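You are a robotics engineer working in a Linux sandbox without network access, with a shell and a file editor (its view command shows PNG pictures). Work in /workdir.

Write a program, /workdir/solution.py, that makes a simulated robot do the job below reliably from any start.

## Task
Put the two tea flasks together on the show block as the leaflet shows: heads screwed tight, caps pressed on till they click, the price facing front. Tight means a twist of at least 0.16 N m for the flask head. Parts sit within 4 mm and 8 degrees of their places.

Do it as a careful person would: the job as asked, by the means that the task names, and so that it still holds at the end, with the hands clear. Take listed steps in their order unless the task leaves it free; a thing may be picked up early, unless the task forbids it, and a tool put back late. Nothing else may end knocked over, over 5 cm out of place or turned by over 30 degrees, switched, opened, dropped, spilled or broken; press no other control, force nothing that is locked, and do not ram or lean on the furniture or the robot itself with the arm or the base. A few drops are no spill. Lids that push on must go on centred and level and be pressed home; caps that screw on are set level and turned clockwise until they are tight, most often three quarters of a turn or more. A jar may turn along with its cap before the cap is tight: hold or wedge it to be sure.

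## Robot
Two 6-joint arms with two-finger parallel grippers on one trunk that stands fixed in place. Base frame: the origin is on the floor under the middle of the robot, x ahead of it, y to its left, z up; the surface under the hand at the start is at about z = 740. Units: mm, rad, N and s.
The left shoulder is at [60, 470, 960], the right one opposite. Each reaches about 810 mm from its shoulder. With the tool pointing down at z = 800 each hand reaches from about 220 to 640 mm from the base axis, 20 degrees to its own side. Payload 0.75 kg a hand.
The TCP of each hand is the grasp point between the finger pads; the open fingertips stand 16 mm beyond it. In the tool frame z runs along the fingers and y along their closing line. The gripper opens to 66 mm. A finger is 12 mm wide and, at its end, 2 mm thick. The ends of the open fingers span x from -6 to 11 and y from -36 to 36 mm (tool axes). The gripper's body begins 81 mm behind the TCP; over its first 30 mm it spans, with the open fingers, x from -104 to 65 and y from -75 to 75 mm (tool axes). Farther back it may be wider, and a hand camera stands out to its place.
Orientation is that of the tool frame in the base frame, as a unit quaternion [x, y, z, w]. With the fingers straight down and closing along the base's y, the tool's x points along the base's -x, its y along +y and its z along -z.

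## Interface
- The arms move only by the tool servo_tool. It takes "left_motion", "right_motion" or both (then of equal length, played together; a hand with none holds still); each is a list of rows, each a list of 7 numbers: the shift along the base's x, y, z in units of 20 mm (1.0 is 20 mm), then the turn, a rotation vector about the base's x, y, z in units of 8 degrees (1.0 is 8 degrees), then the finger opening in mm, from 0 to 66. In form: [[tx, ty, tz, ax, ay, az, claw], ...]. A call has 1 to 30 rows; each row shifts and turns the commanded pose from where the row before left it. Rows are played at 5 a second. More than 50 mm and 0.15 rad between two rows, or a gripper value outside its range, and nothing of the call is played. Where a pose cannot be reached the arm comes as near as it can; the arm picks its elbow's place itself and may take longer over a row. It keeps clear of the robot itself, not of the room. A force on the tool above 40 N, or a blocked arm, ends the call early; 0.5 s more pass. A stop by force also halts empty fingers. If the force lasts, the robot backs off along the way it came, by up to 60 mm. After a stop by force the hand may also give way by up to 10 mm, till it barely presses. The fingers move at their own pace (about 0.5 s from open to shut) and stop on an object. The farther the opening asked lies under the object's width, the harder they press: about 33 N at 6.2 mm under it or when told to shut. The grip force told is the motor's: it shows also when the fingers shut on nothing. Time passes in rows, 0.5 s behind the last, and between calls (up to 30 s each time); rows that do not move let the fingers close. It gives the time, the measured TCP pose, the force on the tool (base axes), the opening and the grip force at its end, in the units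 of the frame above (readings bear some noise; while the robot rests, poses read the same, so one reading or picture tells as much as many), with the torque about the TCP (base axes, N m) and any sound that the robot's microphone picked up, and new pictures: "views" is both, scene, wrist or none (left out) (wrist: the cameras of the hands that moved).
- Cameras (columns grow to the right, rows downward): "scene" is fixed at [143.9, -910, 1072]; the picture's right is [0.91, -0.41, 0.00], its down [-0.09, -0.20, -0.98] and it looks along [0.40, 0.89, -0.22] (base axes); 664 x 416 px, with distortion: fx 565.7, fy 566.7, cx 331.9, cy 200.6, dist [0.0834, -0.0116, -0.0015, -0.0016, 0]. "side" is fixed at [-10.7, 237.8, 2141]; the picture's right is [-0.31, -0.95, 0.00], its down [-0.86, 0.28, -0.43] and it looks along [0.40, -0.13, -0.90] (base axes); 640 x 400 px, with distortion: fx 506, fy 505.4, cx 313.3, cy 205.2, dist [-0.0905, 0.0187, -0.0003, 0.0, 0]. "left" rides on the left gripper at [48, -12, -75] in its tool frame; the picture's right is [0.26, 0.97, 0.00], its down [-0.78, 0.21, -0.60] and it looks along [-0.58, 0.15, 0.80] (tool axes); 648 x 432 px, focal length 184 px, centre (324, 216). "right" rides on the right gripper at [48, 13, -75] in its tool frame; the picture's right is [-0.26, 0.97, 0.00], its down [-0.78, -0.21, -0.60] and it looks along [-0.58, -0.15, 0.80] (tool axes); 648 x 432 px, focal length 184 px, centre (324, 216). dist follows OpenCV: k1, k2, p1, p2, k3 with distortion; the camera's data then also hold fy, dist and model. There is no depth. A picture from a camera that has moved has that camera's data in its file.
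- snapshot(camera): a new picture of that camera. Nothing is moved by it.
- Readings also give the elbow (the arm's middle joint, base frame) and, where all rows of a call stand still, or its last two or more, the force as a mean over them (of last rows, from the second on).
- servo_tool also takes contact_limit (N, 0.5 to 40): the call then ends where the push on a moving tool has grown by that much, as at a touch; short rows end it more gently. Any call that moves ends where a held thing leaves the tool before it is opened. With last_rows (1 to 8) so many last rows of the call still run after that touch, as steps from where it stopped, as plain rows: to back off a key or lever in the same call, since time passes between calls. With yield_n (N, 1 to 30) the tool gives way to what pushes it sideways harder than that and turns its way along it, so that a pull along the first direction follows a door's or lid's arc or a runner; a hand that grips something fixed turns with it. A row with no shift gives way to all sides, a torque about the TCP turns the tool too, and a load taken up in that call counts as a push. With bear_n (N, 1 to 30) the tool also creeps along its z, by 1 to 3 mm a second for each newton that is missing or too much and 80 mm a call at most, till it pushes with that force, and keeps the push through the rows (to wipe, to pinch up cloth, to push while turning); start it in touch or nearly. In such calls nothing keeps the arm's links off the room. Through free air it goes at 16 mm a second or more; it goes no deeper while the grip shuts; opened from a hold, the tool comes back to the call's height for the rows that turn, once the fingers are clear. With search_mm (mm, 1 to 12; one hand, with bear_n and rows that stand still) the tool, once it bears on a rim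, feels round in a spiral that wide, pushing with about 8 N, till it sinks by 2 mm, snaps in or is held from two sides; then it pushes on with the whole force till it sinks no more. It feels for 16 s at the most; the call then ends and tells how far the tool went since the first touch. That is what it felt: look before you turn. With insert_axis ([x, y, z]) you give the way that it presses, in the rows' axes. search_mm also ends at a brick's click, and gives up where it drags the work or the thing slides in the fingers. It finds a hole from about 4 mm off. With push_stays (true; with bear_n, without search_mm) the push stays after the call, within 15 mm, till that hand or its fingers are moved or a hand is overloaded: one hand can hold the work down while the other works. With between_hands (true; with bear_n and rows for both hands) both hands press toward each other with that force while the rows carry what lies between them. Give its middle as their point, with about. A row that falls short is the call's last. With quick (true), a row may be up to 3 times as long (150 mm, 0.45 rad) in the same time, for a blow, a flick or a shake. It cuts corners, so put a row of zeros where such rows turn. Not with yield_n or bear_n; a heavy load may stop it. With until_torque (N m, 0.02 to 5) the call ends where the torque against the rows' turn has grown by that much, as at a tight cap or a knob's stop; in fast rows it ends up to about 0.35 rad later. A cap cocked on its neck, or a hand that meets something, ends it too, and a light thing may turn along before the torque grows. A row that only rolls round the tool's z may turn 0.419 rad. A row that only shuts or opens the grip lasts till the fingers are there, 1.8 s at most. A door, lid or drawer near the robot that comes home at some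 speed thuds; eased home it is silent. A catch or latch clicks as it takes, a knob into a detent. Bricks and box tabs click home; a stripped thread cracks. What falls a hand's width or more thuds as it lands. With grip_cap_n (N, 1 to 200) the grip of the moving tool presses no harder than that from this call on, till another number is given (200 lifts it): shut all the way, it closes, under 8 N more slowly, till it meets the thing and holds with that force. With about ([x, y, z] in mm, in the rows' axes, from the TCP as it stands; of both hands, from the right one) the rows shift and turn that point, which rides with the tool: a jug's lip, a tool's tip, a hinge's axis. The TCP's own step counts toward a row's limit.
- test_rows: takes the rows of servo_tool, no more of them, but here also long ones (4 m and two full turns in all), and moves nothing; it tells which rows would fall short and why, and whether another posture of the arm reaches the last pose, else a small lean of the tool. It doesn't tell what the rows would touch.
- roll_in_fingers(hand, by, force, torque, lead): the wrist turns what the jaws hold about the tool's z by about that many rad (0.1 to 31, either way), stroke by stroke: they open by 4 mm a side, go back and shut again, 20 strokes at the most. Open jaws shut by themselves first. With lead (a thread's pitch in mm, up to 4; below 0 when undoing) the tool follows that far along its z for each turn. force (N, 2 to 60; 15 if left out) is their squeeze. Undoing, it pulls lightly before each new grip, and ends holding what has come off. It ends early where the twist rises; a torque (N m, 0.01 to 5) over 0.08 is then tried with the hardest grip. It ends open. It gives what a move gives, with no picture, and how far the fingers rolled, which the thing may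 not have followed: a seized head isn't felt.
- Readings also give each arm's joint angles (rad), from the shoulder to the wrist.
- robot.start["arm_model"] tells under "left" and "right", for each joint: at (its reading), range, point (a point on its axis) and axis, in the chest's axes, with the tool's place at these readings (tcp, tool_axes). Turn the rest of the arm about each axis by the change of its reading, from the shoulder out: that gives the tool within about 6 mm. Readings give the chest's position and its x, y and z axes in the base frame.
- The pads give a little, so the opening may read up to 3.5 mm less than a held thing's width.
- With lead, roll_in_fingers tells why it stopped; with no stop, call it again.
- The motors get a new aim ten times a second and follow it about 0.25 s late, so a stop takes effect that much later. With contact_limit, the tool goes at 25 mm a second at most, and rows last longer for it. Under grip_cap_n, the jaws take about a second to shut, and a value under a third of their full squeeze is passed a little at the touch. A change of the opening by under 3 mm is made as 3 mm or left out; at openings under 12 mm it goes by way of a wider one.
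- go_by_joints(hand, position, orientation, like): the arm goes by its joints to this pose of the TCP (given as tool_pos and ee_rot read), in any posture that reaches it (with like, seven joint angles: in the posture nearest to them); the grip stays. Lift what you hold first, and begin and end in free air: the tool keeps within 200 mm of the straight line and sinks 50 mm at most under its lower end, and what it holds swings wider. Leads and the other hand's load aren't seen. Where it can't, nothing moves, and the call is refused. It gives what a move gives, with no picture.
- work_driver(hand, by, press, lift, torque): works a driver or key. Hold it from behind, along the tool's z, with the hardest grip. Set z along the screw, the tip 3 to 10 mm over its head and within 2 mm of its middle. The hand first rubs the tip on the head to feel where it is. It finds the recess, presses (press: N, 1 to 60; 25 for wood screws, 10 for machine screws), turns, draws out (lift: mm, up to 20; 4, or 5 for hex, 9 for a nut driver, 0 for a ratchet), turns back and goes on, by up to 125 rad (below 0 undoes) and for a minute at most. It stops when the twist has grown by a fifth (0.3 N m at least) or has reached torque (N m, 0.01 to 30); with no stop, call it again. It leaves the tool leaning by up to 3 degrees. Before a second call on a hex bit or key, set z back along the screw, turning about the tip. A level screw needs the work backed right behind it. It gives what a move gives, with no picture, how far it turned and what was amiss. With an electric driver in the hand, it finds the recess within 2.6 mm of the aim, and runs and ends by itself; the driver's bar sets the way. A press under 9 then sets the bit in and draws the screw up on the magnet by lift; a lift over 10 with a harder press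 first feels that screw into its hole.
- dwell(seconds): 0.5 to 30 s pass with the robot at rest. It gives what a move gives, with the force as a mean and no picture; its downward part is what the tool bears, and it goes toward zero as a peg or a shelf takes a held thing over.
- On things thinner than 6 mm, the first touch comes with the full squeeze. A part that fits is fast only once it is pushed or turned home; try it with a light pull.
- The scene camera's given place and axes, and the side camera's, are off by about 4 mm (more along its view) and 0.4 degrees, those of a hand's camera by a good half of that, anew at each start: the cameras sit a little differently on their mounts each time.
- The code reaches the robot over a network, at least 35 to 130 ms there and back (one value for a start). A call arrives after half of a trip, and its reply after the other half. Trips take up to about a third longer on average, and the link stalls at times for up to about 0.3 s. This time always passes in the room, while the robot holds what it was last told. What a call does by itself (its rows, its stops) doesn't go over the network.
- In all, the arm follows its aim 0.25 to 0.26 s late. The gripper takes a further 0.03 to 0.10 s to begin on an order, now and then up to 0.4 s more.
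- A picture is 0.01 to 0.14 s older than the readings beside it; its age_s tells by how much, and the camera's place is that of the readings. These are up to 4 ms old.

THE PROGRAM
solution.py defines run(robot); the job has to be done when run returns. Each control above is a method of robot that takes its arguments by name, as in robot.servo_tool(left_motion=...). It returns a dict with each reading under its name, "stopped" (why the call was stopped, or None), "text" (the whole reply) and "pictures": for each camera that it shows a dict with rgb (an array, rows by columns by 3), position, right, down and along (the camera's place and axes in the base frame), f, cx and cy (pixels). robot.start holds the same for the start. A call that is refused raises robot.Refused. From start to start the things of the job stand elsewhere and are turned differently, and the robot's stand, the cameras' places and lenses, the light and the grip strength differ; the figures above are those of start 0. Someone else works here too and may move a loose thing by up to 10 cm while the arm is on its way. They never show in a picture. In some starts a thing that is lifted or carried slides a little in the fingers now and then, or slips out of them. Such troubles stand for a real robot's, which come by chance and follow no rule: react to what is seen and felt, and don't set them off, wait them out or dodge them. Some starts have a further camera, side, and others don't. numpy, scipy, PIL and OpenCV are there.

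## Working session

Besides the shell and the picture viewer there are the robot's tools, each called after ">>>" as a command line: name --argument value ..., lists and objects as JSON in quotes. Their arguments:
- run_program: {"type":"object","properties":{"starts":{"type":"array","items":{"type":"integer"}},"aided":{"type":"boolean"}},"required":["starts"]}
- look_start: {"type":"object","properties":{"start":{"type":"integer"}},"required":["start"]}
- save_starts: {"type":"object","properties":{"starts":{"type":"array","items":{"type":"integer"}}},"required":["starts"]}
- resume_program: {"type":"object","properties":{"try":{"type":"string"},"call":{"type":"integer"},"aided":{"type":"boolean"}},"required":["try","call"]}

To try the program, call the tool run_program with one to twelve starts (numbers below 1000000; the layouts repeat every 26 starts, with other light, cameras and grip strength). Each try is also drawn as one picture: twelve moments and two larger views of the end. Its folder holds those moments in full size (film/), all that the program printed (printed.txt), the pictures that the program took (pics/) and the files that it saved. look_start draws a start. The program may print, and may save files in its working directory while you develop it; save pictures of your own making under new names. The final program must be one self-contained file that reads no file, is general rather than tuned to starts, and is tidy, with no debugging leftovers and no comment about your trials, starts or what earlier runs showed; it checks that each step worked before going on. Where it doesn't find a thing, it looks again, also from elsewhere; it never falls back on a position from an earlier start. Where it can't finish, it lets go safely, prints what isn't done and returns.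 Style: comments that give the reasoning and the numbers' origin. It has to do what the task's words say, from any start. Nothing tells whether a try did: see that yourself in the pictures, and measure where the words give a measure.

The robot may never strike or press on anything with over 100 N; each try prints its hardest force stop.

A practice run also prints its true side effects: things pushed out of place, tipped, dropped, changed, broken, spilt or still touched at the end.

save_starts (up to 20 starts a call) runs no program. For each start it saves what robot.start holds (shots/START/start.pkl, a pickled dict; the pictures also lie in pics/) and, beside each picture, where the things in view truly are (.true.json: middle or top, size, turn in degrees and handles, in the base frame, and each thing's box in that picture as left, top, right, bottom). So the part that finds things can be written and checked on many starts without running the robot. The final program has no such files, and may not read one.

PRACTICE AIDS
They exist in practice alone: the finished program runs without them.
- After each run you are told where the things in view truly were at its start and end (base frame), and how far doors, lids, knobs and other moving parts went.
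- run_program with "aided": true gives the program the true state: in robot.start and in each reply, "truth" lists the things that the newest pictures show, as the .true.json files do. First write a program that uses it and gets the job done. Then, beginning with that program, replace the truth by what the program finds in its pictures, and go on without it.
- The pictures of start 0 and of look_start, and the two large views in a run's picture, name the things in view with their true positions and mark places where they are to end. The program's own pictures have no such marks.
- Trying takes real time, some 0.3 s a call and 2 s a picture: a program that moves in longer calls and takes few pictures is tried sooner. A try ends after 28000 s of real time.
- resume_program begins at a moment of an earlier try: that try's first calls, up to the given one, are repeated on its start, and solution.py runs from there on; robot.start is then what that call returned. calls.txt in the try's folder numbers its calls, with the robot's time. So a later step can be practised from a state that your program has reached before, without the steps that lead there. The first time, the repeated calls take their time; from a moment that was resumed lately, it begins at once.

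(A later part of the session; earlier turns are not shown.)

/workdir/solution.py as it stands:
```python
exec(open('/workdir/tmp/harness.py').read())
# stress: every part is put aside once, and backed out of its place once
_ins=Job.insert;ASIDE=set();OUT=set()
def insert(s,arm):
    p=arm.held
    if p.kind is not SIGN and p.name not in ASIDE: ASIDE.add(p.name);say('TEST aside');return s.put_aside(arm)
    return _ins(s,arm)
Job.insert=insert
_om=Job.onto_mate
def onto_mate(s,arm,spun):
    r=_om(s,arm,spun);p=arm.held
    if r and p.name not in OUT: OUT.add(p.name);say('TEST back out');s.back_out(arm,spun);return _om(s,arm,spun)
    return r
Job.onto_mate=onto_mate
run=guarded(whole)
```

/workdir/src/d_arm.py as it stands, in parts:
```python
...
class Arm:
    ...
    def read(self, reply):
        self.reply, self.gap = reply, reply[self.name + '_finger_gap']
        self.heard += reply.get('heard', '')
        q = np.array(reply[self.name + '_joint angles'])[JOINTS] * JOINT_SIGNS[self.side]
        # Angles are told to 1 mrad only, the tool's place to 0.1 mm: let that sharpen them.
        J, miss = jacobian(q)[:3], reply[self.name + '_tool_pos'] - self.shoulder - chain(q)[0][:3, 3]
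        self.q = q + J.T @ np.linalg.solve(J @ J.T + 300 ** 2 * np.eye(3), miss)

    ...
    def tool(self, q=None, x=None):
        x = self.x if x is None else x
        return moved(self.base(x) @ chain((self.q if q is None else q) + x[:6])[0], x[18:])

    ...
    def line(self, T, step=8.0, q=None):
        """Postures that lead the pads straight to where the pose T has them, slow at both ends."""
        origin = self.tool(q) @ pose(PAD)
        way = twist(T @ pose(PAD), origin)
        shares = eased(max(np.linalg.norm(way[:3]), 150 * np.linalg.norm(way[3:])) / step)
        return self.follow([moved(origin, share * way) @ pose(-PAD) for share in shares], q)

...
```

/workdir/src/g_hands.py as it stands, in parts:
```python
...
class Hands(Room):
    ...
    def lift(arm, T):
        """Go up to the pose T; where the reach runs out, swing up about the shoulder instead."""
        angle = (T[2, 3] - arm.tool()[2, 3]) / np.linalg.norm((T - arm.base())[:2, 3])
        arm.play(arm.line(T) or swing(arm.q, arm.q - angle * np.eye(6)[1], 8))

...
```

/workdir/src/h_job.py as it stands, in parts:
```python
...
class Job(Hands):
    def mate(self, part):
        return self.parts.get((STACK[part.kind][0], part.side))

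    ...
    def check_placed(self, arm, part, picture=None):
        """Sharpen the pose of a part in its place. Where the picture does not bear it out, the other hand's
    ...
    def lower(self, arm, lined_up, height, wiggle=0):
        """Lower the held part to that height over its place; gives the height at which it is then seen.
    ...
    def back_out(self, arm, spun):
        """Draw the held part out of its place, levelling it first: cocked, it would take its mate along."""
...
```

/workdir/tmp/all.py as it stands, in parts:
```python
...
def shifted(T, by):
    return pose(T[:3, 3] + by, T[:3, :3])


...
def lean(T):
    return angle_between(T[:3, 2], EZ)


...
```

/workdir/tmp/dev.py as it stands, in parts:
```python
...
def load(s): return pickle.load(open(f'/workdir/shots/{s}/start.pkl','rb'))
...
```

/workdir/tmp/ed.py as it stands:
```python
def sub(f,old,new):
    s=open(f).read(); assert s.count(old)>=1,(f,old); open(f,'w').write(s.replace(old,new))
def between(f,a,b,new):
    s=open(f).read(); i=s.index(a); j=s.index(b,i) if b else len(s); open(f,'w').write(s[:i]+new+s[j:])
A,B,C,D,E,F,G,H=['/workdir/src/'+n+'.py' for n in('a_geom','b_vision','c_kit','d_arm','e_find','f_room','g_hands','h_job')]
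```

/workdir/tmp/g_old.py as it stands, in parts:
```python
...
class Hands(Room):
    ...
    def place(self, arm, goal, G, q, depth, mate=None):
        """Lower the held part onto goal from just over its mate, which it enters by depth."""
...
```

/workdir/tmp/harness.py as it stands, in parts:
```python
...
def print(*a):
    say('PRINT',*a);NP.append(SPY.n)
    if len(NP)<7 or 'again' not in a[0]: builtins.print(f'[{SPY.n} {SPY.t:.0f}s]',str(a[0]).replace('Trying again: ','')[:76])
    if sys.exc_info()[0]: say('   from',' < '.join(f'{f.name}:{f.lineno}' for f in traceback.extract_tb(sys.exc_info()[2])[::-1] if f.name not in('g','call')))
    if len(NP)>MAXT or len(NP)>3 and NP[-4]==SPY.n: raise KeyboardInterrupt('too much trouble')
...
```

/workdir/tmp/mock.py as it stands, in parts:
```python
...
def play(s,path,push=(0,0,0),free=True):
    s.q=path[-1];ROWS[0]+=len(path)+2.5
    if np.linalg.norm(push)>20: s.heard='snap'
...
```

```bash
cd /workdir; python3 - <<'E'
exec(open('/workdir/tmp/ed.py').read())
between(H,'    def back_out(self, arm, spun):','    def onto_mate','''    def level(self, arm, spun):
        """Right the held part where it is; gives its height over its place."""
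        goal = self.goal(arm.held) @ spun
        height = (arm.tool() @ arm.in_hand - goal)[2, 3]
        arm.play(arm.line(shifted(goal, height * EZ) @ inv(arm.in_hand), 3) or [arm.q], free=False)
        return height

''')
between(H,'            if all(any(self.lower(arm, lined_up, height, wiggle)','        return False\n\n    def into_slot','''            down = all(any(self.lower(arm, lined_up, height, wiggle) < enough for wiggle in (0, 1.5, 2.5))
                       for height, enough in stages)
            if down and lean(arm.tool() @ arm.in_hand) < askew:
                return True
            height = self.level(arm, spun)      # drawn out cocked, it would take its mate along
            if down and part.kind is HEAD:      # and so would a head whose thread has caught
                return True
            self.lift(arm, shifted(arm.tool(), (depth + 18 - height) * EZ))
            if self.mate(part):
                self.check_placed(arm, self.mate(part))
''')
E
sed -n '/def level/,/def into_slot/p' src/h_job.py; python3 tmp/mock.py 34 41 2>&1 | tail -5 | cut -c1-200; cp -r src src_bak_039; cat src/[a-z]_*.py > solution.py; python3 -c "import solution"
```

```text
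    def level(self, arm, spun):
        """Right the held part where it is; gives its height over its place."""
        goal = self.goal(arm.held) @ spun
        height = (arm.tool() @ arm.in_hand - goal)[2, 3]
        arm.play(arm.line(shifted(goal, height * EZ) @ inv(arm.in_hand), 3) or [arm.q], free=False)
        return height

    def onto_mate(self, arm, spun):
        """Lower a part the first 8 mm, then all the way; True if it got there. If it lands on a rim, it is
        tried again a little nearer or farther, since a camera errs most along its view."""
        part, depth, forward = arm.held, STACK[arm.held.kind][2], np.cross(arm.tool()[:3, 1], EZ)
        # The fingers on a strainer's rim meet the neck; once half way in, it slides the rest by itself.
        stages = [(depth - 8, max(depth - 8, 0) + 3), (2.5, 20) if part.kind is STRAINER else (-1.5, 3)][:1 + (depth > 8)]
        # A head that is let go cocked can spring off; the other parts right themselves.
        askew = (4 if part.kind in (HEAD, CAP) else 15) * DEG
        for ahead in (0, -1.5, 1.5):
            aside = self.goal(part)[:3, :3].T @ forward * ahead
            lined_up = self.line_up(arm, shifted(spun, (depth + 6) * EZ + aside))
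            down = all(any(self.lower(arm, lined_up, height, wiggle) < enough for wiggle in (0, 1.5, 2.5))
                       for height, enough in stages)
            if down and lean(arm.tool() @ arm.in_hand) < askew:
                return True
            height = self.level(arm, spun)      # drawn out cocked, it would take its mate along
            if down and part.kind is HEAD:      # and so would a head whose thread has caught
                return True
            self.lift(arm, shifted(arm.tool(), (depth + 18 - height) * EZ))
            if self.mate(part):
                self.check_placed(arm, self.mate(part))
        return False

    def into_slot(self, arm):
leaflet 0.76 [160.52  -0.36 746.  ]
34 robot s 983.5 170 pics 34 strokes cpu 48
leaflet 0.66 [164.3  -20.55 746.  ]
41 robot s 1065.2 176 pics 41 strokes cpu 28
```

>>> run_program --starts '[200,201,202,203,204,205,206,207,208,209,210,211]' --aided false

```text
start 200: the program ran to its end; ended at 1348 s after 796 calls; force stops 0; side effects: none; picture: runs/039_start200/film.png
truly, at the start (base frame, mm): flask boot middle [413.0, 237.0, 761.0], turned -1.0 degrees; tea flask middle [660.0, 159.0, 813.0], turned -122.0 degrees; tea strainer middle [715.0, 312.0, 773.0], turned -159.0 degrees; carry ring middle [484.0, 125.0, 759.0], turned 0.0 degrees; flask boot middle [307.0, -142.0, 753.0], turned 72.0 degrees; tea flask middle [660.0, -245.0, 813.0], turned -168.0 degrees; tea strainer middle [714.0, -452.0, 773.0], turned 167.0 degrees; carry ring middle [484.0, -225.0, 759.0], turned 0.0 degrees; price sign middle [428.0, -50.0, 772.0], turned -90.0 degrees; flask head middle [643.0, 330.0, 766.0], turned -90.0 degrees; spout cap middle [473.0, 320.0, 757.0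], turned -90.0 degrees; flask head middle [643.0, -430.0, 766.0], turned -90.0 degrees; spout cap middle [473.0, -420.0, 757.0], turned -90.0 degrees; blue kit board middle [553.0, -50.0, 750.0], turned -90.0 degrees; show block middle [576.0, -50.0, 760.0], turned -90.0 degrees
truly, at the end (base frame, mm): flask boot middle [593.0, 9.0, 773.0], turned -137.0 degrees; tea flask middle [594.0, 9.0, 829.0], turned -132.0 degrees; tea strainer middle [594.0, 9.0, 877.0], turned 172.0 degrees; carry ring middle [594.0, 20.0, 879.0], turned 90.0 degrees; flask boot middle [591.0, -112.0, 773.0], turned -73.0 degrees; tea flask middle [591.0, -112.0, 829.0], turned -155.0 degrees; tea strainer middle [591.0, -113.0, 877.0], turned -163.0 degrees; carry ring middle [591.0, -124.0, 879.0], turned -89.0 degrees; price sign middle [532.0, -51.0, 784.0], turned -90.0 degrees; flask head middle [594.0, 9.0, 902.0], turned 141.0 degrees; spout cap middle [594.0, 9.0, 918.0], turned -111.0 degrees; flask head middle [591.0, -112.0, 902.0], turned 139.0 degrees; spout cap middle [591.0, -112.0, 918.0], turned -61.0 degrees; grey tub middle [418.0, -725.0, 760.0], turned -90.0 degrees; security tag middle [248.0, -740.0, 750.0], turned -110.0 degrees; blue kit board middle [553.0, -50.0, 750.0], turned -90.0 degrees
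Done: both flasks and the price sign stand on the show block.

start 201: the program ran to its end; ended at 1195 s after 705 calls; force stops 0; side effects: none; picture: runs/039_start201/film.png
truly, at the start (base frame, mm): flask boot middle [369.0, 202.0, 758.0], turned -36.0 degrees; tea flask middle [643.0, 200.0, 813.0], turned -90.0 degrees; tea strainer middle [574.0, 233.0, 773.0], turned 148.0 degrees; carry ring middle [484.0, 175.0, 759.0], turned 0.0 degrees; flask boot middle [418.0, -96.0, 761.0], turned -11.0 degrees; tea flask middle [643.0, -200.0, 813.0], turned -90.0 degrees; tea strainer middle [530.0, -253.0, 773.0], turned 101.0 degrees; carry ring middle [484.0, -175.0, 759.0], turned 0.0 degrees; price sign middle [428.0, 0.0, 772.0], turned -90.0 degrees; flask head middle [661.0, 374.0, 766.0], turned -146.0 degrees; spout cap middle [473.0, 370.0, 757.0], turned -90.0 degrees; flask head middle [628.0, -345.0, 766.0], turned -20.0 degrees; spout cap middle [473.0, -322.0, 757.0], turned 54.0 degrees; blue kit board middle [553.0, 0.0, 750.0], turned -90.0 degrees; show block middle [575.0, 0.0, 760.0], turned -90.0 degrees
truly, at the end (base frame, mm): flask boot middle [591.0, 59.0, 773.0], turned 153.0 degrees; tea flask middle [592.0, 59.0, 829.0], turned -99.0 degrees; tea strainer middle [592.0, 58.0, 877.0], turned 149.0 degrees; carry ring middle [592.0, 69.0, 879.0], turned 90.0 degrees; flask boot middle [589.0, -62.0, 773.0], turned -136.0 degrees; tea flask middle [589.0, -63.0, 829.0], turned -67.0 degrees; tea strainer middle [589.0, -63.0, 877.0], turned 144.0 degrees; carry ring middle [589.0, -74.0, 879.0], turned -89.0 degrees; price sign middle [529.0, 0.0, 784.0], turned -91.0 degrees; flask head middle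 [592.0, 59.0, 902.0], turned 35.0 degrees; spout cap middle [592.0, 59.0, 918.0], turned -120.0 degrees; flask head middle [589.0, -63.0, 902.0], turned -139.0 degrees; spout cap middle [589.0, -63.0, 918.0], turned 76.0 degrees; grey tub middle [418.0, -675.0, 760.0], turned -90.0 degrees; security tag middle [248.0, -690.0, 750.0], turned -110.0 degrees; blue kit board middle [553.0, 0.0, 750.0], turned -90.0 degrees
Done: both flasks and the price sign stand on the show block.

start 202: the program ran to its end; ended at 1456 s after 833 calls; force stops 0; side effects: none; picture: runs/039_start202/film.png
truly, at the start (base frame, mm): flask boot middle [442.0, 81.0, 761.0], turned 101.0 degrees; tea flask middle [683.0, 166.0, 813.0], turned -49.0 degrees; tea strainer middle [607.0, 218.0, 773.0], turned -173.0 degrees; carry ring middle [534.0, 125.0, 759.0], turned 0.0 degrees; flask boot middle [445.0, -469.0, 761.0], turned 89.0 degrees; tea flask middle [693.0, -250.0, 813.0], turned -90.0 degrees; tea strainer middle [583.0, -416.0, 773.0], turned 75.0 degrees; carry ring middle [534.0, -225.0, 759.0], turned 0.0 degrees; price sign middle [478.0, -50.0, 772.0], turned -90.0 degrees; flask head middle [685.0, 366.0, 766.0], turned 22.0 degrees; spout cap middle [538.0, 350.0, 757.0], turned 144.0 degrees; flask head middle [676.0, -446.0, 766.0], turned -111.0 degrees; spout cap middle [523.0, -420.0, 757.0], turned -90.0 degrees; blue kit board middle [603.0, -50.0, 750.0], turned -90.0 degrees; show block middle [626.0, -50.0, 760.0], turned -90.0 degrees
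truly, at the end (base frame, mm): flask boot middle [640.0, 9.0, 773.0], turned -2.0 degrees; tea flask middle [640.0, 8.0, 829.0], turned 15.0 degrees; tea strainer middle [640.0, 8.0, 877.0], turned 168.0 degrees; carry ring middle [640.0, 19.0, 879.0], turned 90.0 degrees; flask boot middle [641.0, -111.0, 773.0], turned 35.0 degrees; tea flask middle [640.0, -111.0, 829.0], turned -74.0 degrees; tea strainer middle [640.0, -110.0, 877.0], turned 8.0 degrees; carry ring middle [640.0, -121.0, 879.0], turned -90.0 degrees; price sign middle [582.0, -50.0, 784.0], turned -90.0 degrees; flask head middle [640.0, 8.0, 902.0], turned -144.0 degrees; spout cap middle [640.0, 8.0, 918.0], turned 144.0 degrees; flask head middle [640.0, -111.0, 902.0], turned 127.0 degrees; spout cap middle [640.0, -111.0, 918.0], turned -75.0 degrees; grey tub middle [468.0, -725.0, 760.0], turned -90.0 degrees; security tag middle [298.0, -740.0, 750.0], turned -110.0 degrees; blue kit board middle [603.0, -50.0, 750.0], turned -90.0 degrees
Done: both flasks and the price sign stand on the show block.

start 203: the program ran to its end; ended at 1202 s after 710 calls; force stops 0; side effects: none; picture: runs/039_start203/film.png
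truly, at the start (base frame, mm): flask boot middle [390.0, 398.0, 761.0], turned -1.0 degrees; tea flask middle [643.0, 200.0, 813.0], turned -90.0 degrees; tea strainer middle [603.0, 312.0, 773.0], turned 55.0 degrees; carry ring middle [484.0, 175.0, 759.0], turned 0.0 degrees; flask boot middle [386.0, -218.0, 761.0], turned 152.0 degrees; tea flask middle [643.0, -200.0, 813.0], turned -90.0 degrees; tea strainer middle [535.0, -483.0, 758.0], turned -174.0 degrees; carry ring middle [484.0, -175.0, 759.0], turned 0.0 degrees; price sign middle [428.0, 0.0, 772.0], turned -90.0 degrees; flask head middle [643.0, 380.0, 766.0], turned -90.0 degrees; spout cap middle [473.0, 370.0, 757.0], turned -90.0 degrees; flask head middle [643.0, -380.0, 766.0], turned -90.0 degrees; spout cap middle [487.0, -383.0, 757.0], turned -179.0 degrees; blue kit board middle [553.0, 0.0, 750.0], turned -90.0 degrees; show block middle [575.0, 0.0, 760.0], turned -90.0 degrees
truly, at the end (base frame, mm): flask boot middle [591.0, 60.0, 773.0], turned 152.0 degrees; tea flask middle [592.0, 61.0, 829.0], turned -89.0 degrees; tea strainer middle [591.0, 61.0, 877.0], turned 65.0 degrees; carry ring middle [591.0, 72.0, 879.0], turned 91.0 degrees; flask boot middle [590.0, -61.0, 773.0], turned 48.0 degrees; tea flask middle [589.0, -62.0, 829.0], turned -64.0 degrees; tea strainer middle [589.0, -63.0, 877.0], turned -90.0 degrees; carry ring middle [589.0, -74.0, 879.0], turned -89.0 degrees; price sign middle [531.0, 0.0, 784.0], turned -90.0 degrees; flask head middle [591.0, 61.0, 902.0], turned 110.0 degrees; spout cap middle [591.0, 61.0, 918.0], turned -61.0 degrees; flask head middle [589.0, -62.0, 902.0], turned 152.0 degrees; spout cap middle [589.0, -62.0, 918.0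], turned -152.0 degrees; grey tub middle [418.0, -675.0, 760.0], turned -90.0 degrees; security tag middle [248.0, -690.0, 750.0], turned -110.0 degrees; blue kit board middle [553.0, 0.0, 750.0], turned -90.0 degrees
Done: both flasks and the price sign stand on the show block.

start 204: the program ran to its end; ended at 1259 s after 720 calls; force stops 0; side effects: none; picture: runs/039_start204/film.png
truly, at the start (base frame, mm): flask boot middle [375.0, 334.0, 759.0], turned -61.0 degrees; tea flask middle [643.0, 250.0, 813.0], turned -90.0 degrees; tea strainer middle [778.0, 350.0, 758.0], turned -84.0 degrees; carry ring middle [484.0, 225.0, 759.0], turned 0.0 degrees; flask boot middle [379.0, -138.0, 760.0], turned 175.0 degrees; tea flask middle [633.0, -150.0, 813.0], turned 82.0 degrees; tea strainer middle [717.0, -256.0, 773.0], turned -70.0 degrees; carry ring middle [484.0, -125.0, 759.0], turned 0.0 degrees; price sign middle [428.0, 50.0, 772.0], turned -90.0 degrees; flask head middle [660.0, 418.0, 766.0], turned -95.0 degrees; spout cap middle [473.0, 420.0, 757.0], turned -90.0 degrees; flask head middle [634.0, -340.0, 766.0], turned -33.0 degrees; spout cap middle [473.0, -320.0, 757.0], turned -90.0 degrees; blue kit board middle [553.0, 50.0, 750.0], turned -90.0 degrees; show block middle [576.0, 50.0, 760.0], turned -90.0 degrees
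truly, at the end (base frame, mm): flask boot middle [593.0, 111.0, 773.0], turned 87.0 degrees; tea flask middle [593.0, 110.0, 829.0], turned -100.0 degrees; tea strainer middle [592.0, 110.0, 877.0], turned -69.0 degrees; carry ring middle [592.0, 121.0, 879.0], turned 90.0 degrees; flask boot middle [593.0, -9.0, 773.0], turned -70.0 degrees; tea flask middle [593.0, -10.0, 829.0], turned 94.0 degrees; tea strainer middle [594.0, -10.0, 877.0], turned -43.0 degrees; carry ring middle [594.0, -20.0, 879.0], turned -88.0 degrees; price sign middle [532.0, 52.0, 784.0], turned -90.0 degrees; flask head middle [593.0, 110.0, 902.0], turned 76.0 degrees; spout cap middle [593.0, 110.0, 918.0], turned -108.0 degrees; flask head middle [593.0, -10.0, 902.0], turned -98.0 degrees; spout cap middle [593.0, -10.0, 918.0], turned -66.0 degrees; grey tub middle [418.0, -625.0, 760.0], turned -90.0 degrees; security tag middle [248.0, -640.0, 750.0], turned -110.0 degrees; blue kit board middle [553.0, 50.0, 750.0], turned -90.0 degrees
Done: both flasks and the price sign stand on the show block.

start 205: the program ran to its end; ended at 1200 s after 693 calls; force stops 0; side effects: none; picture: runs/039_start205/film.png
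truly, at the start (base frame, mm): flask boot middle [377.0, 193.0, 760.0], turned 128.0 degrees; tea flask middle [643.0, 150.0, 813.0], turned -90.0 degrees; tea strainer middle [722.0, 327.0, 773.0], turned 172.0 degrees; carry ring middle [484.0, 125.0, 759.0], turned 0.0 degrees; flask boot middle [509.0, -326.0, 761.0], turned 125.0 degrees; tea flask middle [643.0, -250.0, 813.0], turned -90.0 degrees; tea strainer middle [532.0, -427.0, 773.0], turned -115.0 degrees; carry ring middle [484.0, -225.0, 759.0], turned 0.0 degrees; price sign middle [428.0, -50.0, 772.0], turned -90.0 degrees; flask head middle [643.0, 330.0, 766.0], turned -90.0 degrees; spout cap middle [464.0, 330.0, 757.0], turned 75.0 degrees; flask head middle [631.0, -396.0, 766.0], turned 95.0 degrees; spout cap middle [473.0, -420.0, 757.0], turned -90.0 degrees; blue kit board middle [553.0, -50.0, 750.0], turned -90.0 degrees; show block middle [576.0, -50.0, 760.0], turned -90.0 degrees
truly, at the end (base frame, mm): flask boot middle [592.0, 11.0, 773.0], turned 124.0 degrees; tea flask middle [593.0, 11.0, 829.0], turned -94.0 degrees; tea strainer middle [592.0, 11.0, 877.0], turned 166.0 degrees; carry ring middle [592.0, 21.0, 879.0], turned 91.0 degrees; flask boot middle [590.0, -110.0, 773.0], turned 31.0 degrees; tea flask middle [589.0, -111.0, 829.0], turned -82.0 degrees; tea strainer middle [589.0, -109.0, 877.0], turned -87.0 degrees; carry ring middle [589.0, -121.0, 879.0], turned -91.0 degrees; price sign middle [533.0, -50.0, 784.0], turned -90.0 degrees; flask head middle [593.0, 11.0, 902.0], turned 147.0 degrees; spout cap middle [593.0, 11.0, 918.0], turned 54.0 degrees; flask head middle [589.0, -111.0, 902.0], turned -55.0 degrees; spout cap middle [589.0,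 -111.0, 918.0], turned -70.0 degrees; grey tub middle [418.0, -725.0, 760.0], turned -90.0 degrees; security tag middle [248.0, -740.0, 750.0], turned -110.0 degrees; blue kit board middle [553.0, -50.0, 750.0], turned -90.0 degrees
Done: both flasks and the price sign stand on the show block.

start 206: the program ran to its end; ended at 1174 s after 686 calls; force stops 0; side effects: none; picture: runs/039_start206/film.png
truly, at the start (base frame, mm): flask boot middle [422.0, 326.0, 761.0], turned -120.0 degrees; tea flask middle [643.0, 250.0, 813.0], turned -90.0 degrees; tea strainer middle [543.0, 292.0, 773.0], turned 78.0 degrees; carry ring middle [484.0, 225.0, 759.0], turned 0.0 degrees; flask boot middle [473.0, -225.0, 761.0], turned -90.0 degrees; tea flask middle [643.0, -150.0, 813.0], turned -90.0 degrees; tea strainer middle [578.0, -428.0, 758.0], turned -17.0 degrees; carry ring middle [484.0, -125.0, 759.0], turned 0.0 degrees; price sign middle [428.0, 50.0, 772.0], turned -90.0 degrees; flask head middle [643.0, 430.0, 766.0], turned -90.0 degrees; spout cap middle [473.0, 420.0, 757.0], turned -90.0 degrees; flask head middle [643.0, -330.0, 766.0], turned -90.0 degrees; spout cap middle [473.0, -320.0, 757.0], turned -90.0 degrees; blue kit board middle [553.0, 50.0, 750.0], turned -90.0 degrees; show block middle [575.0, 50.0, 760.0], turned -90.0 degrees
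truly, at the end (base frame, mm): flask boot middle [591.0, 111.0, 773.0], turned 84.0 degrees; tea flask middle [591.0, 112.0, 829.0], turned -103.0 degrees; tea strainer middle [591.0, 111.0, 877.0], turned 64.0 degrees; carry ring middle [591.0, 122.0, 879.0], turned 90.0 degrees; flask boot middle [592.0, -10.0, 773.0], turned -167.0 degrees; tea flask middle [593.0, -10.0, 829.0], turned -82.0 degrees; tea strainer middle [593.0, -11.0, 877.0], turned 54.0 degrees; carry ring middle [592.0, -21.0, 879.0], turned -89.0 degrees; price sign middle [533.0, 51.0, 784.0], turned -90.0 degrees; flask head middle [591.0, 112.0, 902.0], turned 66.0 degrees; spout cap middle [591.0, 112.0, 918.0], turned -110.0 degrees; flask head middle [593.0, -10.0, 902.0], turned -171.0 degrees; spout cap middle [593.0, -10.0, 918.0], turned -69.0 degrees; grey tub middle [418.0, -625.0, 760.0], turned -90.0 degrees; blue kit board middle [553.0, 50.0, 750.0], turned -90.0 degrees; show block middle [576.0, 51.0, 760.0], turned -90.0 degrees
Done: both flasks and the price sign stand on the show block.

start 207: the program ran to its end; ended at 1372 s after 745 calls; force stops 0; side effects: none; picture: runs/039_start207/film.png
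truly, at the start (base frame, mm): flask boot middle [386.0, 299.0, 761.0], turned -85.0 degrees; tea flask middle [651.0, 263.0, 813.0], turned -116.0 degrees; tea strainer middle [770.0, 358.0, 758.0], turned 80.0 degrees; carry ring middle [484.0, 225.0, 759.0], turned 0.0 degrees; flask boot middle [374.0, -183.0, 759.0], turned 149.0 degrees; tea flask middle [648.0, -135.0, 813.0], turned -162.0 degrees; tea strainer middle [530.0, -314.0, 773.0], turned -77.0 degrees; carry ring middle [484.0, -125.0, 759.0], turned 0.0 degrees; price sign middle [428.0, 50.0, 772.0], turned -90.0 degrees; flask head middle [631.0, 397.0, 766.0], turned 69.0 degrees; spout cap middle [473.0, 420.0, 757.0], turned -90.0 degrees; flask head middle [643.0, -330.0, 766.0], turned -90.0 degrees; spout cap middle [473.0, -320.0, 757.0], turned -90.0 degrees; blue kit board middle [553.0, 50.0, 750.0], turned -90.0 degrees; show block middle [575.0, 50.0, 760.0], turned -90.0 degrees
truly, at the end (base frame, mm): flask boot middle [590.0, 110.0, 773.0], turned 144.0 degrees; tea flask middle [590.0, 111.0, 829.0], turned -137.0 degrees; tea strainer middle [589.0, 110.0, 877.0], turned 25.0 degrees; carry ring middle [589.0, 121.0, 879.0], turned 94.0 degrees; flask boot middle [591.0, -9.0, 773.0], turned -97.0 degrees; tea flask middle [591.0, -10.0, 829.0], turned -145.0 degrees; tea strainer middle [591.0, -10.0, 877.0], turned -22.0 degrees; carry ring middle [591.0, -21.0, 879.0], turned -89.0 degrees; price sign middle [529.0, 51.0, 784.0], turned -90.0 degrees; flask head middle [590.0, 111.0, 902.0], turned -122.0 degrees; spout cap middle [590.0, 111.0, 918.0], turned -108.0 degrees; flask head middle [591.0, -10.0, 902.0], turned 73.0 degrees; spout cap middle [591.0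, -10.0, 918.0], turned -70.0 degrees; grey tub middle [418.0, -625.0, 760.0], turned -90.0 degrees; blue kit board middle [553.0, 50.0, 750.0], turned -90.0 degrees; show block middle [575.0, 51.0, 760.0], turned -90.0 degrees
Trying again: the right arm cannot go that way.
Done: both flasks and the price sign stand on the show block.

start 208: the program ran to its end; ended at 1157 s after 693 calls; force stops 0; side effects: none; picture: runs/039_start208/film.png
truly, at the start (base frame, mm): flask boot middle [404.0, 378.0, 761.0], turned -73.0 degrees; tea flask middle [648.0, 217.0, 813.0], turned 51.0 degrees; tea strainer middle [561.0, 357.0, 773.0], turned 26.0 degrees; carry ring middle [484.0, 175.0, 759.0], turned 0.0 degrees; flask boot middle [323.0, -113.0, 753.0], turned 39.0 degrees; tea flask middle [634.0, -217.0, 813.0], turned 39.0 degrees; tea strainer middle [709.0, -303.0, 773.0], turned -123.0 degrees; carry ring middle [484.0, -175.0, 759.0], turned 0.0 degrees; price sign middle [428.0, 0.0, 772.0], turned -90.0 degrees; flask head middle [649.0, 393.0, 766.0], turned -23.0 degrees; spout cap middle [473.0, 370.0, 757.0], turned -90.0 degrees; flask head middle [659.0, -396.0, 766.0], turned 137.0 degrees; spout cap middle [473.0, -370.0, 757.0], turned -90.0 degrees; blue kit board middle [553.0, 0.0, 750.0], turned -90.0 degrees; show block middle [576.0, 0.0, 760.0], turned -90.0 degrees
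truly, at the end (base frame, mm): flask boot middle [590.0, 60.0, 773.0], turned 109.0 degrees; tea flask middle [590.0, 60.0, 829.0], turned 29.0 degrees; tea strainer middle [590.0, 59.0, 877.0], turned 27.0 degrees; carry ring middle [591.0, 71.0, 879.0], turned 88.0 degrees; flask boot middle [590.0, -62.0, 773.0], turned -79.0 degrees; tea flask middle [590.0, -62.0, 829.0], turned 49.0 degrees; tea strainer middle [589.0, -62.0, 877.0], turned -102.0 degrees; carry ring middle [589.0, -73.0, 879.0], turned -89.0 degrees; price sign middle [529.0, 0.0, 784.0], turned -90.0 degrees; flask head middle [590.0, 60.0, 902.0], turned 158.0 degrees; spout cap middle [590.0, 60.0, 918.0], turned -118.0 degrees; flask head middle [590.0, -62.0, 902.0], turned -10.0 degrees; spout cap middle [590.0, -62.0, 918.0], turned -62.0 degrees; grey tub middle [418.0, -675.0, 760.0], turned -90.0 degrees; security tag middle [248.0, -690.0, 750.0], turned -110.0 degrees; blue kit board middle [553.0, 0.0, 750.0], turned -90.0 degrees
Done: both flasks and the price sign stand on the show block.

start 209: the program ran to its end; ended at 1337 s after 765 calls; force stops 0; side effects: none; picture: runs/039_start209/film.png
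truly, at the start (base frame, mm): flask boot middle [403.0, 238.0, 761.0], turned 90.0 degrees; tea flask middle [663.0, 138.0, 813.0], turned 148.0 degrees; tea strainer middle [700.0, 233.0, 773.0], turned 120.0 degrees; carry ring middle [484.0, 125.0, 759.0], turned 0.0 degrees; flask boot middle [379.0, -249.0, 760.0], turned -120.0 degrees; tea flask middle [628.0, -233.0, 813.0], turned -37.0 degrees; tea strainer middle [531.0, -413.0, 773.0], turned -101.0 degrees; carry ring middle [484.0, -225.0, 759.0], turned 0.0 degrees; price sign middle [428.0, -50.0, 772.0], turned -90.0 degrees; flask head middle [643.0, 330.0, 766.0], turned -90.0 degrees; spout cap middle [473.0, 320.0, 757.0], turned -90.0 degrees; flask head middle [643.0, -430.0, 766.0], turned -90.0 degrees; spout cap middle [473.0, -420.0, 757.0], turned -90.0 degrees; blue kit board middle [553.0, -50.0, 750.0], turned -90.0 degrees; show block middle [576.0, -50.0, 760.0], turned -90.0 degrees
truly, at the end (base frame, mm): flask boot middle [592.0, 10.0, 773.0], turned -80.0 degrees; tea flask middle [592.0, 10.0, 829.0], turned -158.0 degrees; tea strainer middle [593.0, 11.0, 877.0], turned 99.0 degrees; carry ring middle [594.0, 22.0, 879.0], turned 89.0 degrees; flask boot middle [589.0, -111.0, 773.0], turned 177.0 degrees; tea flask middle [589.0, -112.0, 829.0], turned -26.0 degrees; tea strainer middle [589.0, -112.0, 877.0], turned -63.0 degrees; carry ring middle [589.0, -123.0, 879.0], turned -90.0 degrees; price sign middle [532.0, -51.0, 784.0], turned -91.0 degrees; flask head middle [592.0, 10.0, 902.0], turned 12.0 degrees; spout cap middle [592.0, 10.0, 918.0], turned -111.0 degrees; flask head middle [589.0, -112.0, 902.0], turned 122.0 degrees; spout cap middle [589.0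, -112.0, 918.0], turned -61.0 degrees; grey tub middle [418.0, -725.0, 760.0], turned -90.0 degrees; security tag middle [248.0, -740.0, 750.0], turned -110.0 degrees; blue kit board middle [553.0, -50.0, 750.0], turned -90.0 degrees
Done: both flasks and the price sign stand on the show block.

start 210: the program ran to its end; ended at 1185 s after 696 calls; force stops 0; side effects: none; picture: runs/039_start210/film.png
truly, at the start (base frame, mm): flask boot middle [368.0, 189.0, 758.0], turned 103.0 degrees; tea flask middle [651.0, 192.0, 813.0], turned 77.0 degrees; tea strainer middle [548.0, 352.0, 773.0], turned -124.0 degrees; carry ring middle [484.0, 175.0, 759.0], turned 0.0 degrees; flask boot middle [473.0, -275.0, 761.0], turned -90.0 degrees; tea flask middle [654.0, -210.0, 813.0], turned 64.0 degrees; tea strainer middle [557.0, -410.0, 773.0], turned -98.0 degrees; carry ring middle [484.0, -175.0, 759.0], turned 0.0 degrees; price sign middle [428.0, 0.0, 772.0], turned -90.0 degrees; flask head middle [643.0, 380.0, 766.0], turned -90.0 degrees; spout cap middle [473.0, 370.0, 757.0], turned -90.0 degrees; flask head middle [655.0, -395.0, 766.0], turned 178.0 degrees; spout cap middle [463.0, -380.0, 757.0], turned -123.0 degrees; blue kit board middle [553.0, 0.0, 750.0], turned -90.0 degrees; show block middle [576.0, 0.0, 760.0], turned -90.0 degrees
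truly, at the end (base frame, mm): flask boot middle [591.0, 61.0, 773.0], turned -84.0 degrees; tea flask middle [591.0, 61.0, 829.0], turned 66.0 degrees; tea strainer middle [591.0, 61.0, 877.0], turned -83.0 degrees; carry ring middle [590.0, 72.0, 879.0], turned 91.0 degrees; flask boot middle [590.0, -60.0, 773.0], turned -171.0 degrees; tea flask middle [590.0, -61.0, 829.0], turned 86.0 degrees; tea strainer middle [591.0, -60.0, 877.0], turned -47.0 degrees; carry ring middle [591.0, -71.0, 879.0], turned -91.0 degrees; price sign middle [531.0, 0.0, 784.0], turned -90.0 degrees; flask head middle [591.0, 61.0, 902.0], turned 90.0 degrees; spout cap middle [591.0, 61.0, 918.0], turned -115.0 degrees; flask head middle [590.0, -61.0, 902.0], turned 62.0 degrees; spout cap middle [590.0, -61.0, 918.0], turned -94.0 degrees; grey tub middle [418.0, -675.0, 760.0], turned -90.0 degrees; blue kit board middle [553.0, 0.0, 750.0], turned -90.0 degrees; show block middle [574.0, 0.0, 760.0], turned -90.0 degrees
Done: both flasks and the price sign stand on the show block.

start 211: the program ran to its end; ended at 1213 s after 670 calls; force stops 0; side effects: none; picture: runs/039_start211/film.png
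truly, at the start (base frame, mm): flask boot middle [311.0, 135.0, 753.0], turned -42.0 degrees; tea flask middle [643.0, 150.0, 813.0], turned -90.0 degrees; tea strainer middle [563.0, 189.0, 773.0], turned -156.0 degrees; carry ring middle [484.0, 125.0, 759.0], turned 0.0 degrees; flask boot middle [372.0, -234.0, 759.0], turned -124.0 degrees; tea flask middle [643.0, -250.0, 813.0], turned -90.0 degrees; tea strainer middle [558.0, -337.0, 773.0], turned 130.0 degrees; carry ring middle [484.0, -225.0, 759.0], turned 0.0 degrees; price sign middle [428.0, -50.0, 772.0], turned -90.0 degrees; flask head middle [643.0, 330.0, 766.0], turned -90.0 degrees; spout cap middle [473.0, 320.0, 757.0], turned -90.0 degrees; flask head middle [630.0, -413.0, 766.0], turned -169.0 degrees; spout cap middle [464.0, -438.0, 757.0], turned 38.0 degrees; blue kit board middle [553.0, -50.0, 750.0], turned -90.0 degrees; show block middle [575.0, -50.0, 760.0], turned -90.0 degrees
truly, at the end (base frame, mm): flask boot middle [590.0, 8.0, 773.0], turned -115.0 degrees; tea flask middle [590.0, 9.0, 829.0], turned -42.0 degrees; tea strainer middle [591.0, 9.0, 877.0], turned 115.0 degrees; carry ring middle [590.0, 20.0, 879.0], turned 93.0 degrees; flask boot middle [590.0, -111.0, 773.0], turned 152.0 degrees; tea flask middle [591.0, -112.0, 829.0], turned -82.0 degrees; tea strainer middle [590.0, -112.0, 877.0], turned 144.0 degrees; carry ring middle [591.0, -123.0, 879.0], turned -87.0 degrees; price sign middle [532.0, -51.0, 784.0], turned -90.0 degrees; flask head middle [590.0, 9.0, 902.0], turned 12.0 degrees; spout cap middle [590.0, 9.0, 918.0], turned -112.0 degrees; flask head middle [591.0, -112.0, 902.0], turned 49.0 degrees; spout cap middle [591.0,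 -112.0, 918.0], turned 78.0 degrees; grey tub middle [418.0, -725.0, 760.0], turned -90.0 degrees; security tag middle [248.0, -740.0, 750.0], turned -110.0 degrees; blue kit board middle [553.0, -50.0, 750.0], turned -90.0 degrees
Done: both flasks and the price sign stand on the show block.
```

View /workdir/runs/039_start207/film.png

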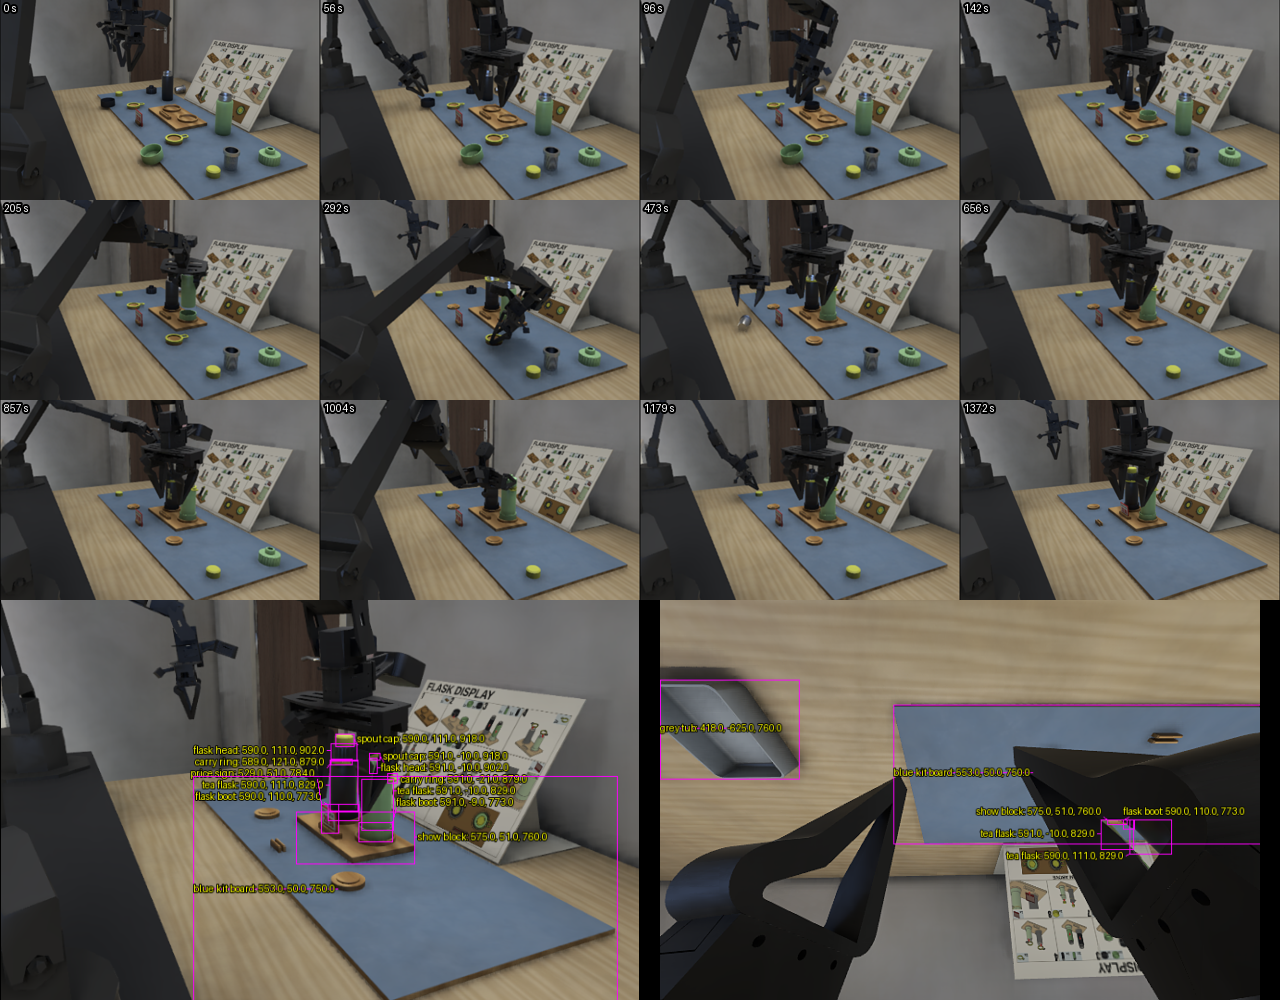

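```bash
cd /workdir; ls runs/039_start207 runs/039_start207/film; cat start0/pics/000_side.true.json 2>/dev/null | head -c 1500; ls start0/pics; ls tmp/*.png | head -30
```

```text
runs/039_start207:
calls.txt
film
film.png
pics
printed.txt
solution.py

runs/039_start207/film:
00_0s.png
01_56s.png
02_96s.png
03_142s.png
04_205s.png
05_292s.png
06_473s.png
07_656s.png
08_857s.png
09_1004s.png
10_1179s.png
11_1372s.png
000_left.json
000_left.png
000_right.json
000_right.png
000_scene.json
000_scene.png
000_side.json
000_side.png
tmp/m.png
tmp/m2.png
tmp/mb.png
tmp/mr.png
tmp/ms.png
```

```bash
cd /workdir; cat > tmp/t77.py <<'E'
import json,glob,cv2,numpy as np
K=np.array([575.5,50,0])
c=np.array([(305,210,1005),(305,-210,1005),(161,-210,746),(161,210,746)],float)+K
best=[]
for f in sorted(glob.glob('runs/039_start20[467]/pics/*.json')):
    d=json.load(open(f))
    if 'position' not in d or 'true' in f: continue
    R=np.array([d['right'],d['down'],d['along']]);p=(c-d['position'])@R.T
    if p[:,2].min()<20: continue
    uv=p[:,:2]/p[:,2:]*d['f']+[d['cx'],d['cy']]
    if uv.min()<0 or uv[:,0].max()>648 or uv[:,1].max()>432: continue
    best.append((cv2.contourArea(uv.astype(np.float32)),f,uv))
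best.sort(key=lambda b:-b[0]);print([(int(b[0]),b[1]) for b in best[:5]])
im=cv2.imread('start0/pics/000_scene.png');print(im.shape)
a,f,uv=best[0]
H=cv2.getPerspectiveTransform(uv.astype(np.float32),np.float32([(40,40),(880,40),(880,630),(40,630)]))
cv2.imwrite('tmp/m.png',cv2.warpPerspective(cv2.imread(f.replace('.json','.png')),H,(920,670),flags=cv2.INTER_CUBIC))
E
python3 tmp/t77.py; ls runs | head -12; ls runs/00[1-4]*/ | head -40
```

```text
[(78658, 'runs/039_start207/pics/228_right.json'), (78149, 'runs/039_start207/pics/200_right.json'), (76957, 'runs/039_start207/pics/226_right.json'), (75964, 'runs/039_start206/pics/200_right.json'), (75429, 'runs/039_start206/pics/196_right.json')]
(416, 664, 3)
003_start10
004_start0
005_start1
006_start0
007_start3
007_start7
008_start0
009_start0
010_start0
011_start0
012_start0
013_start0
runs/003_start10/:
pics

runs/004_start0/:
calls.txt
film
film.png
pics
printed.txt
solution.py
```

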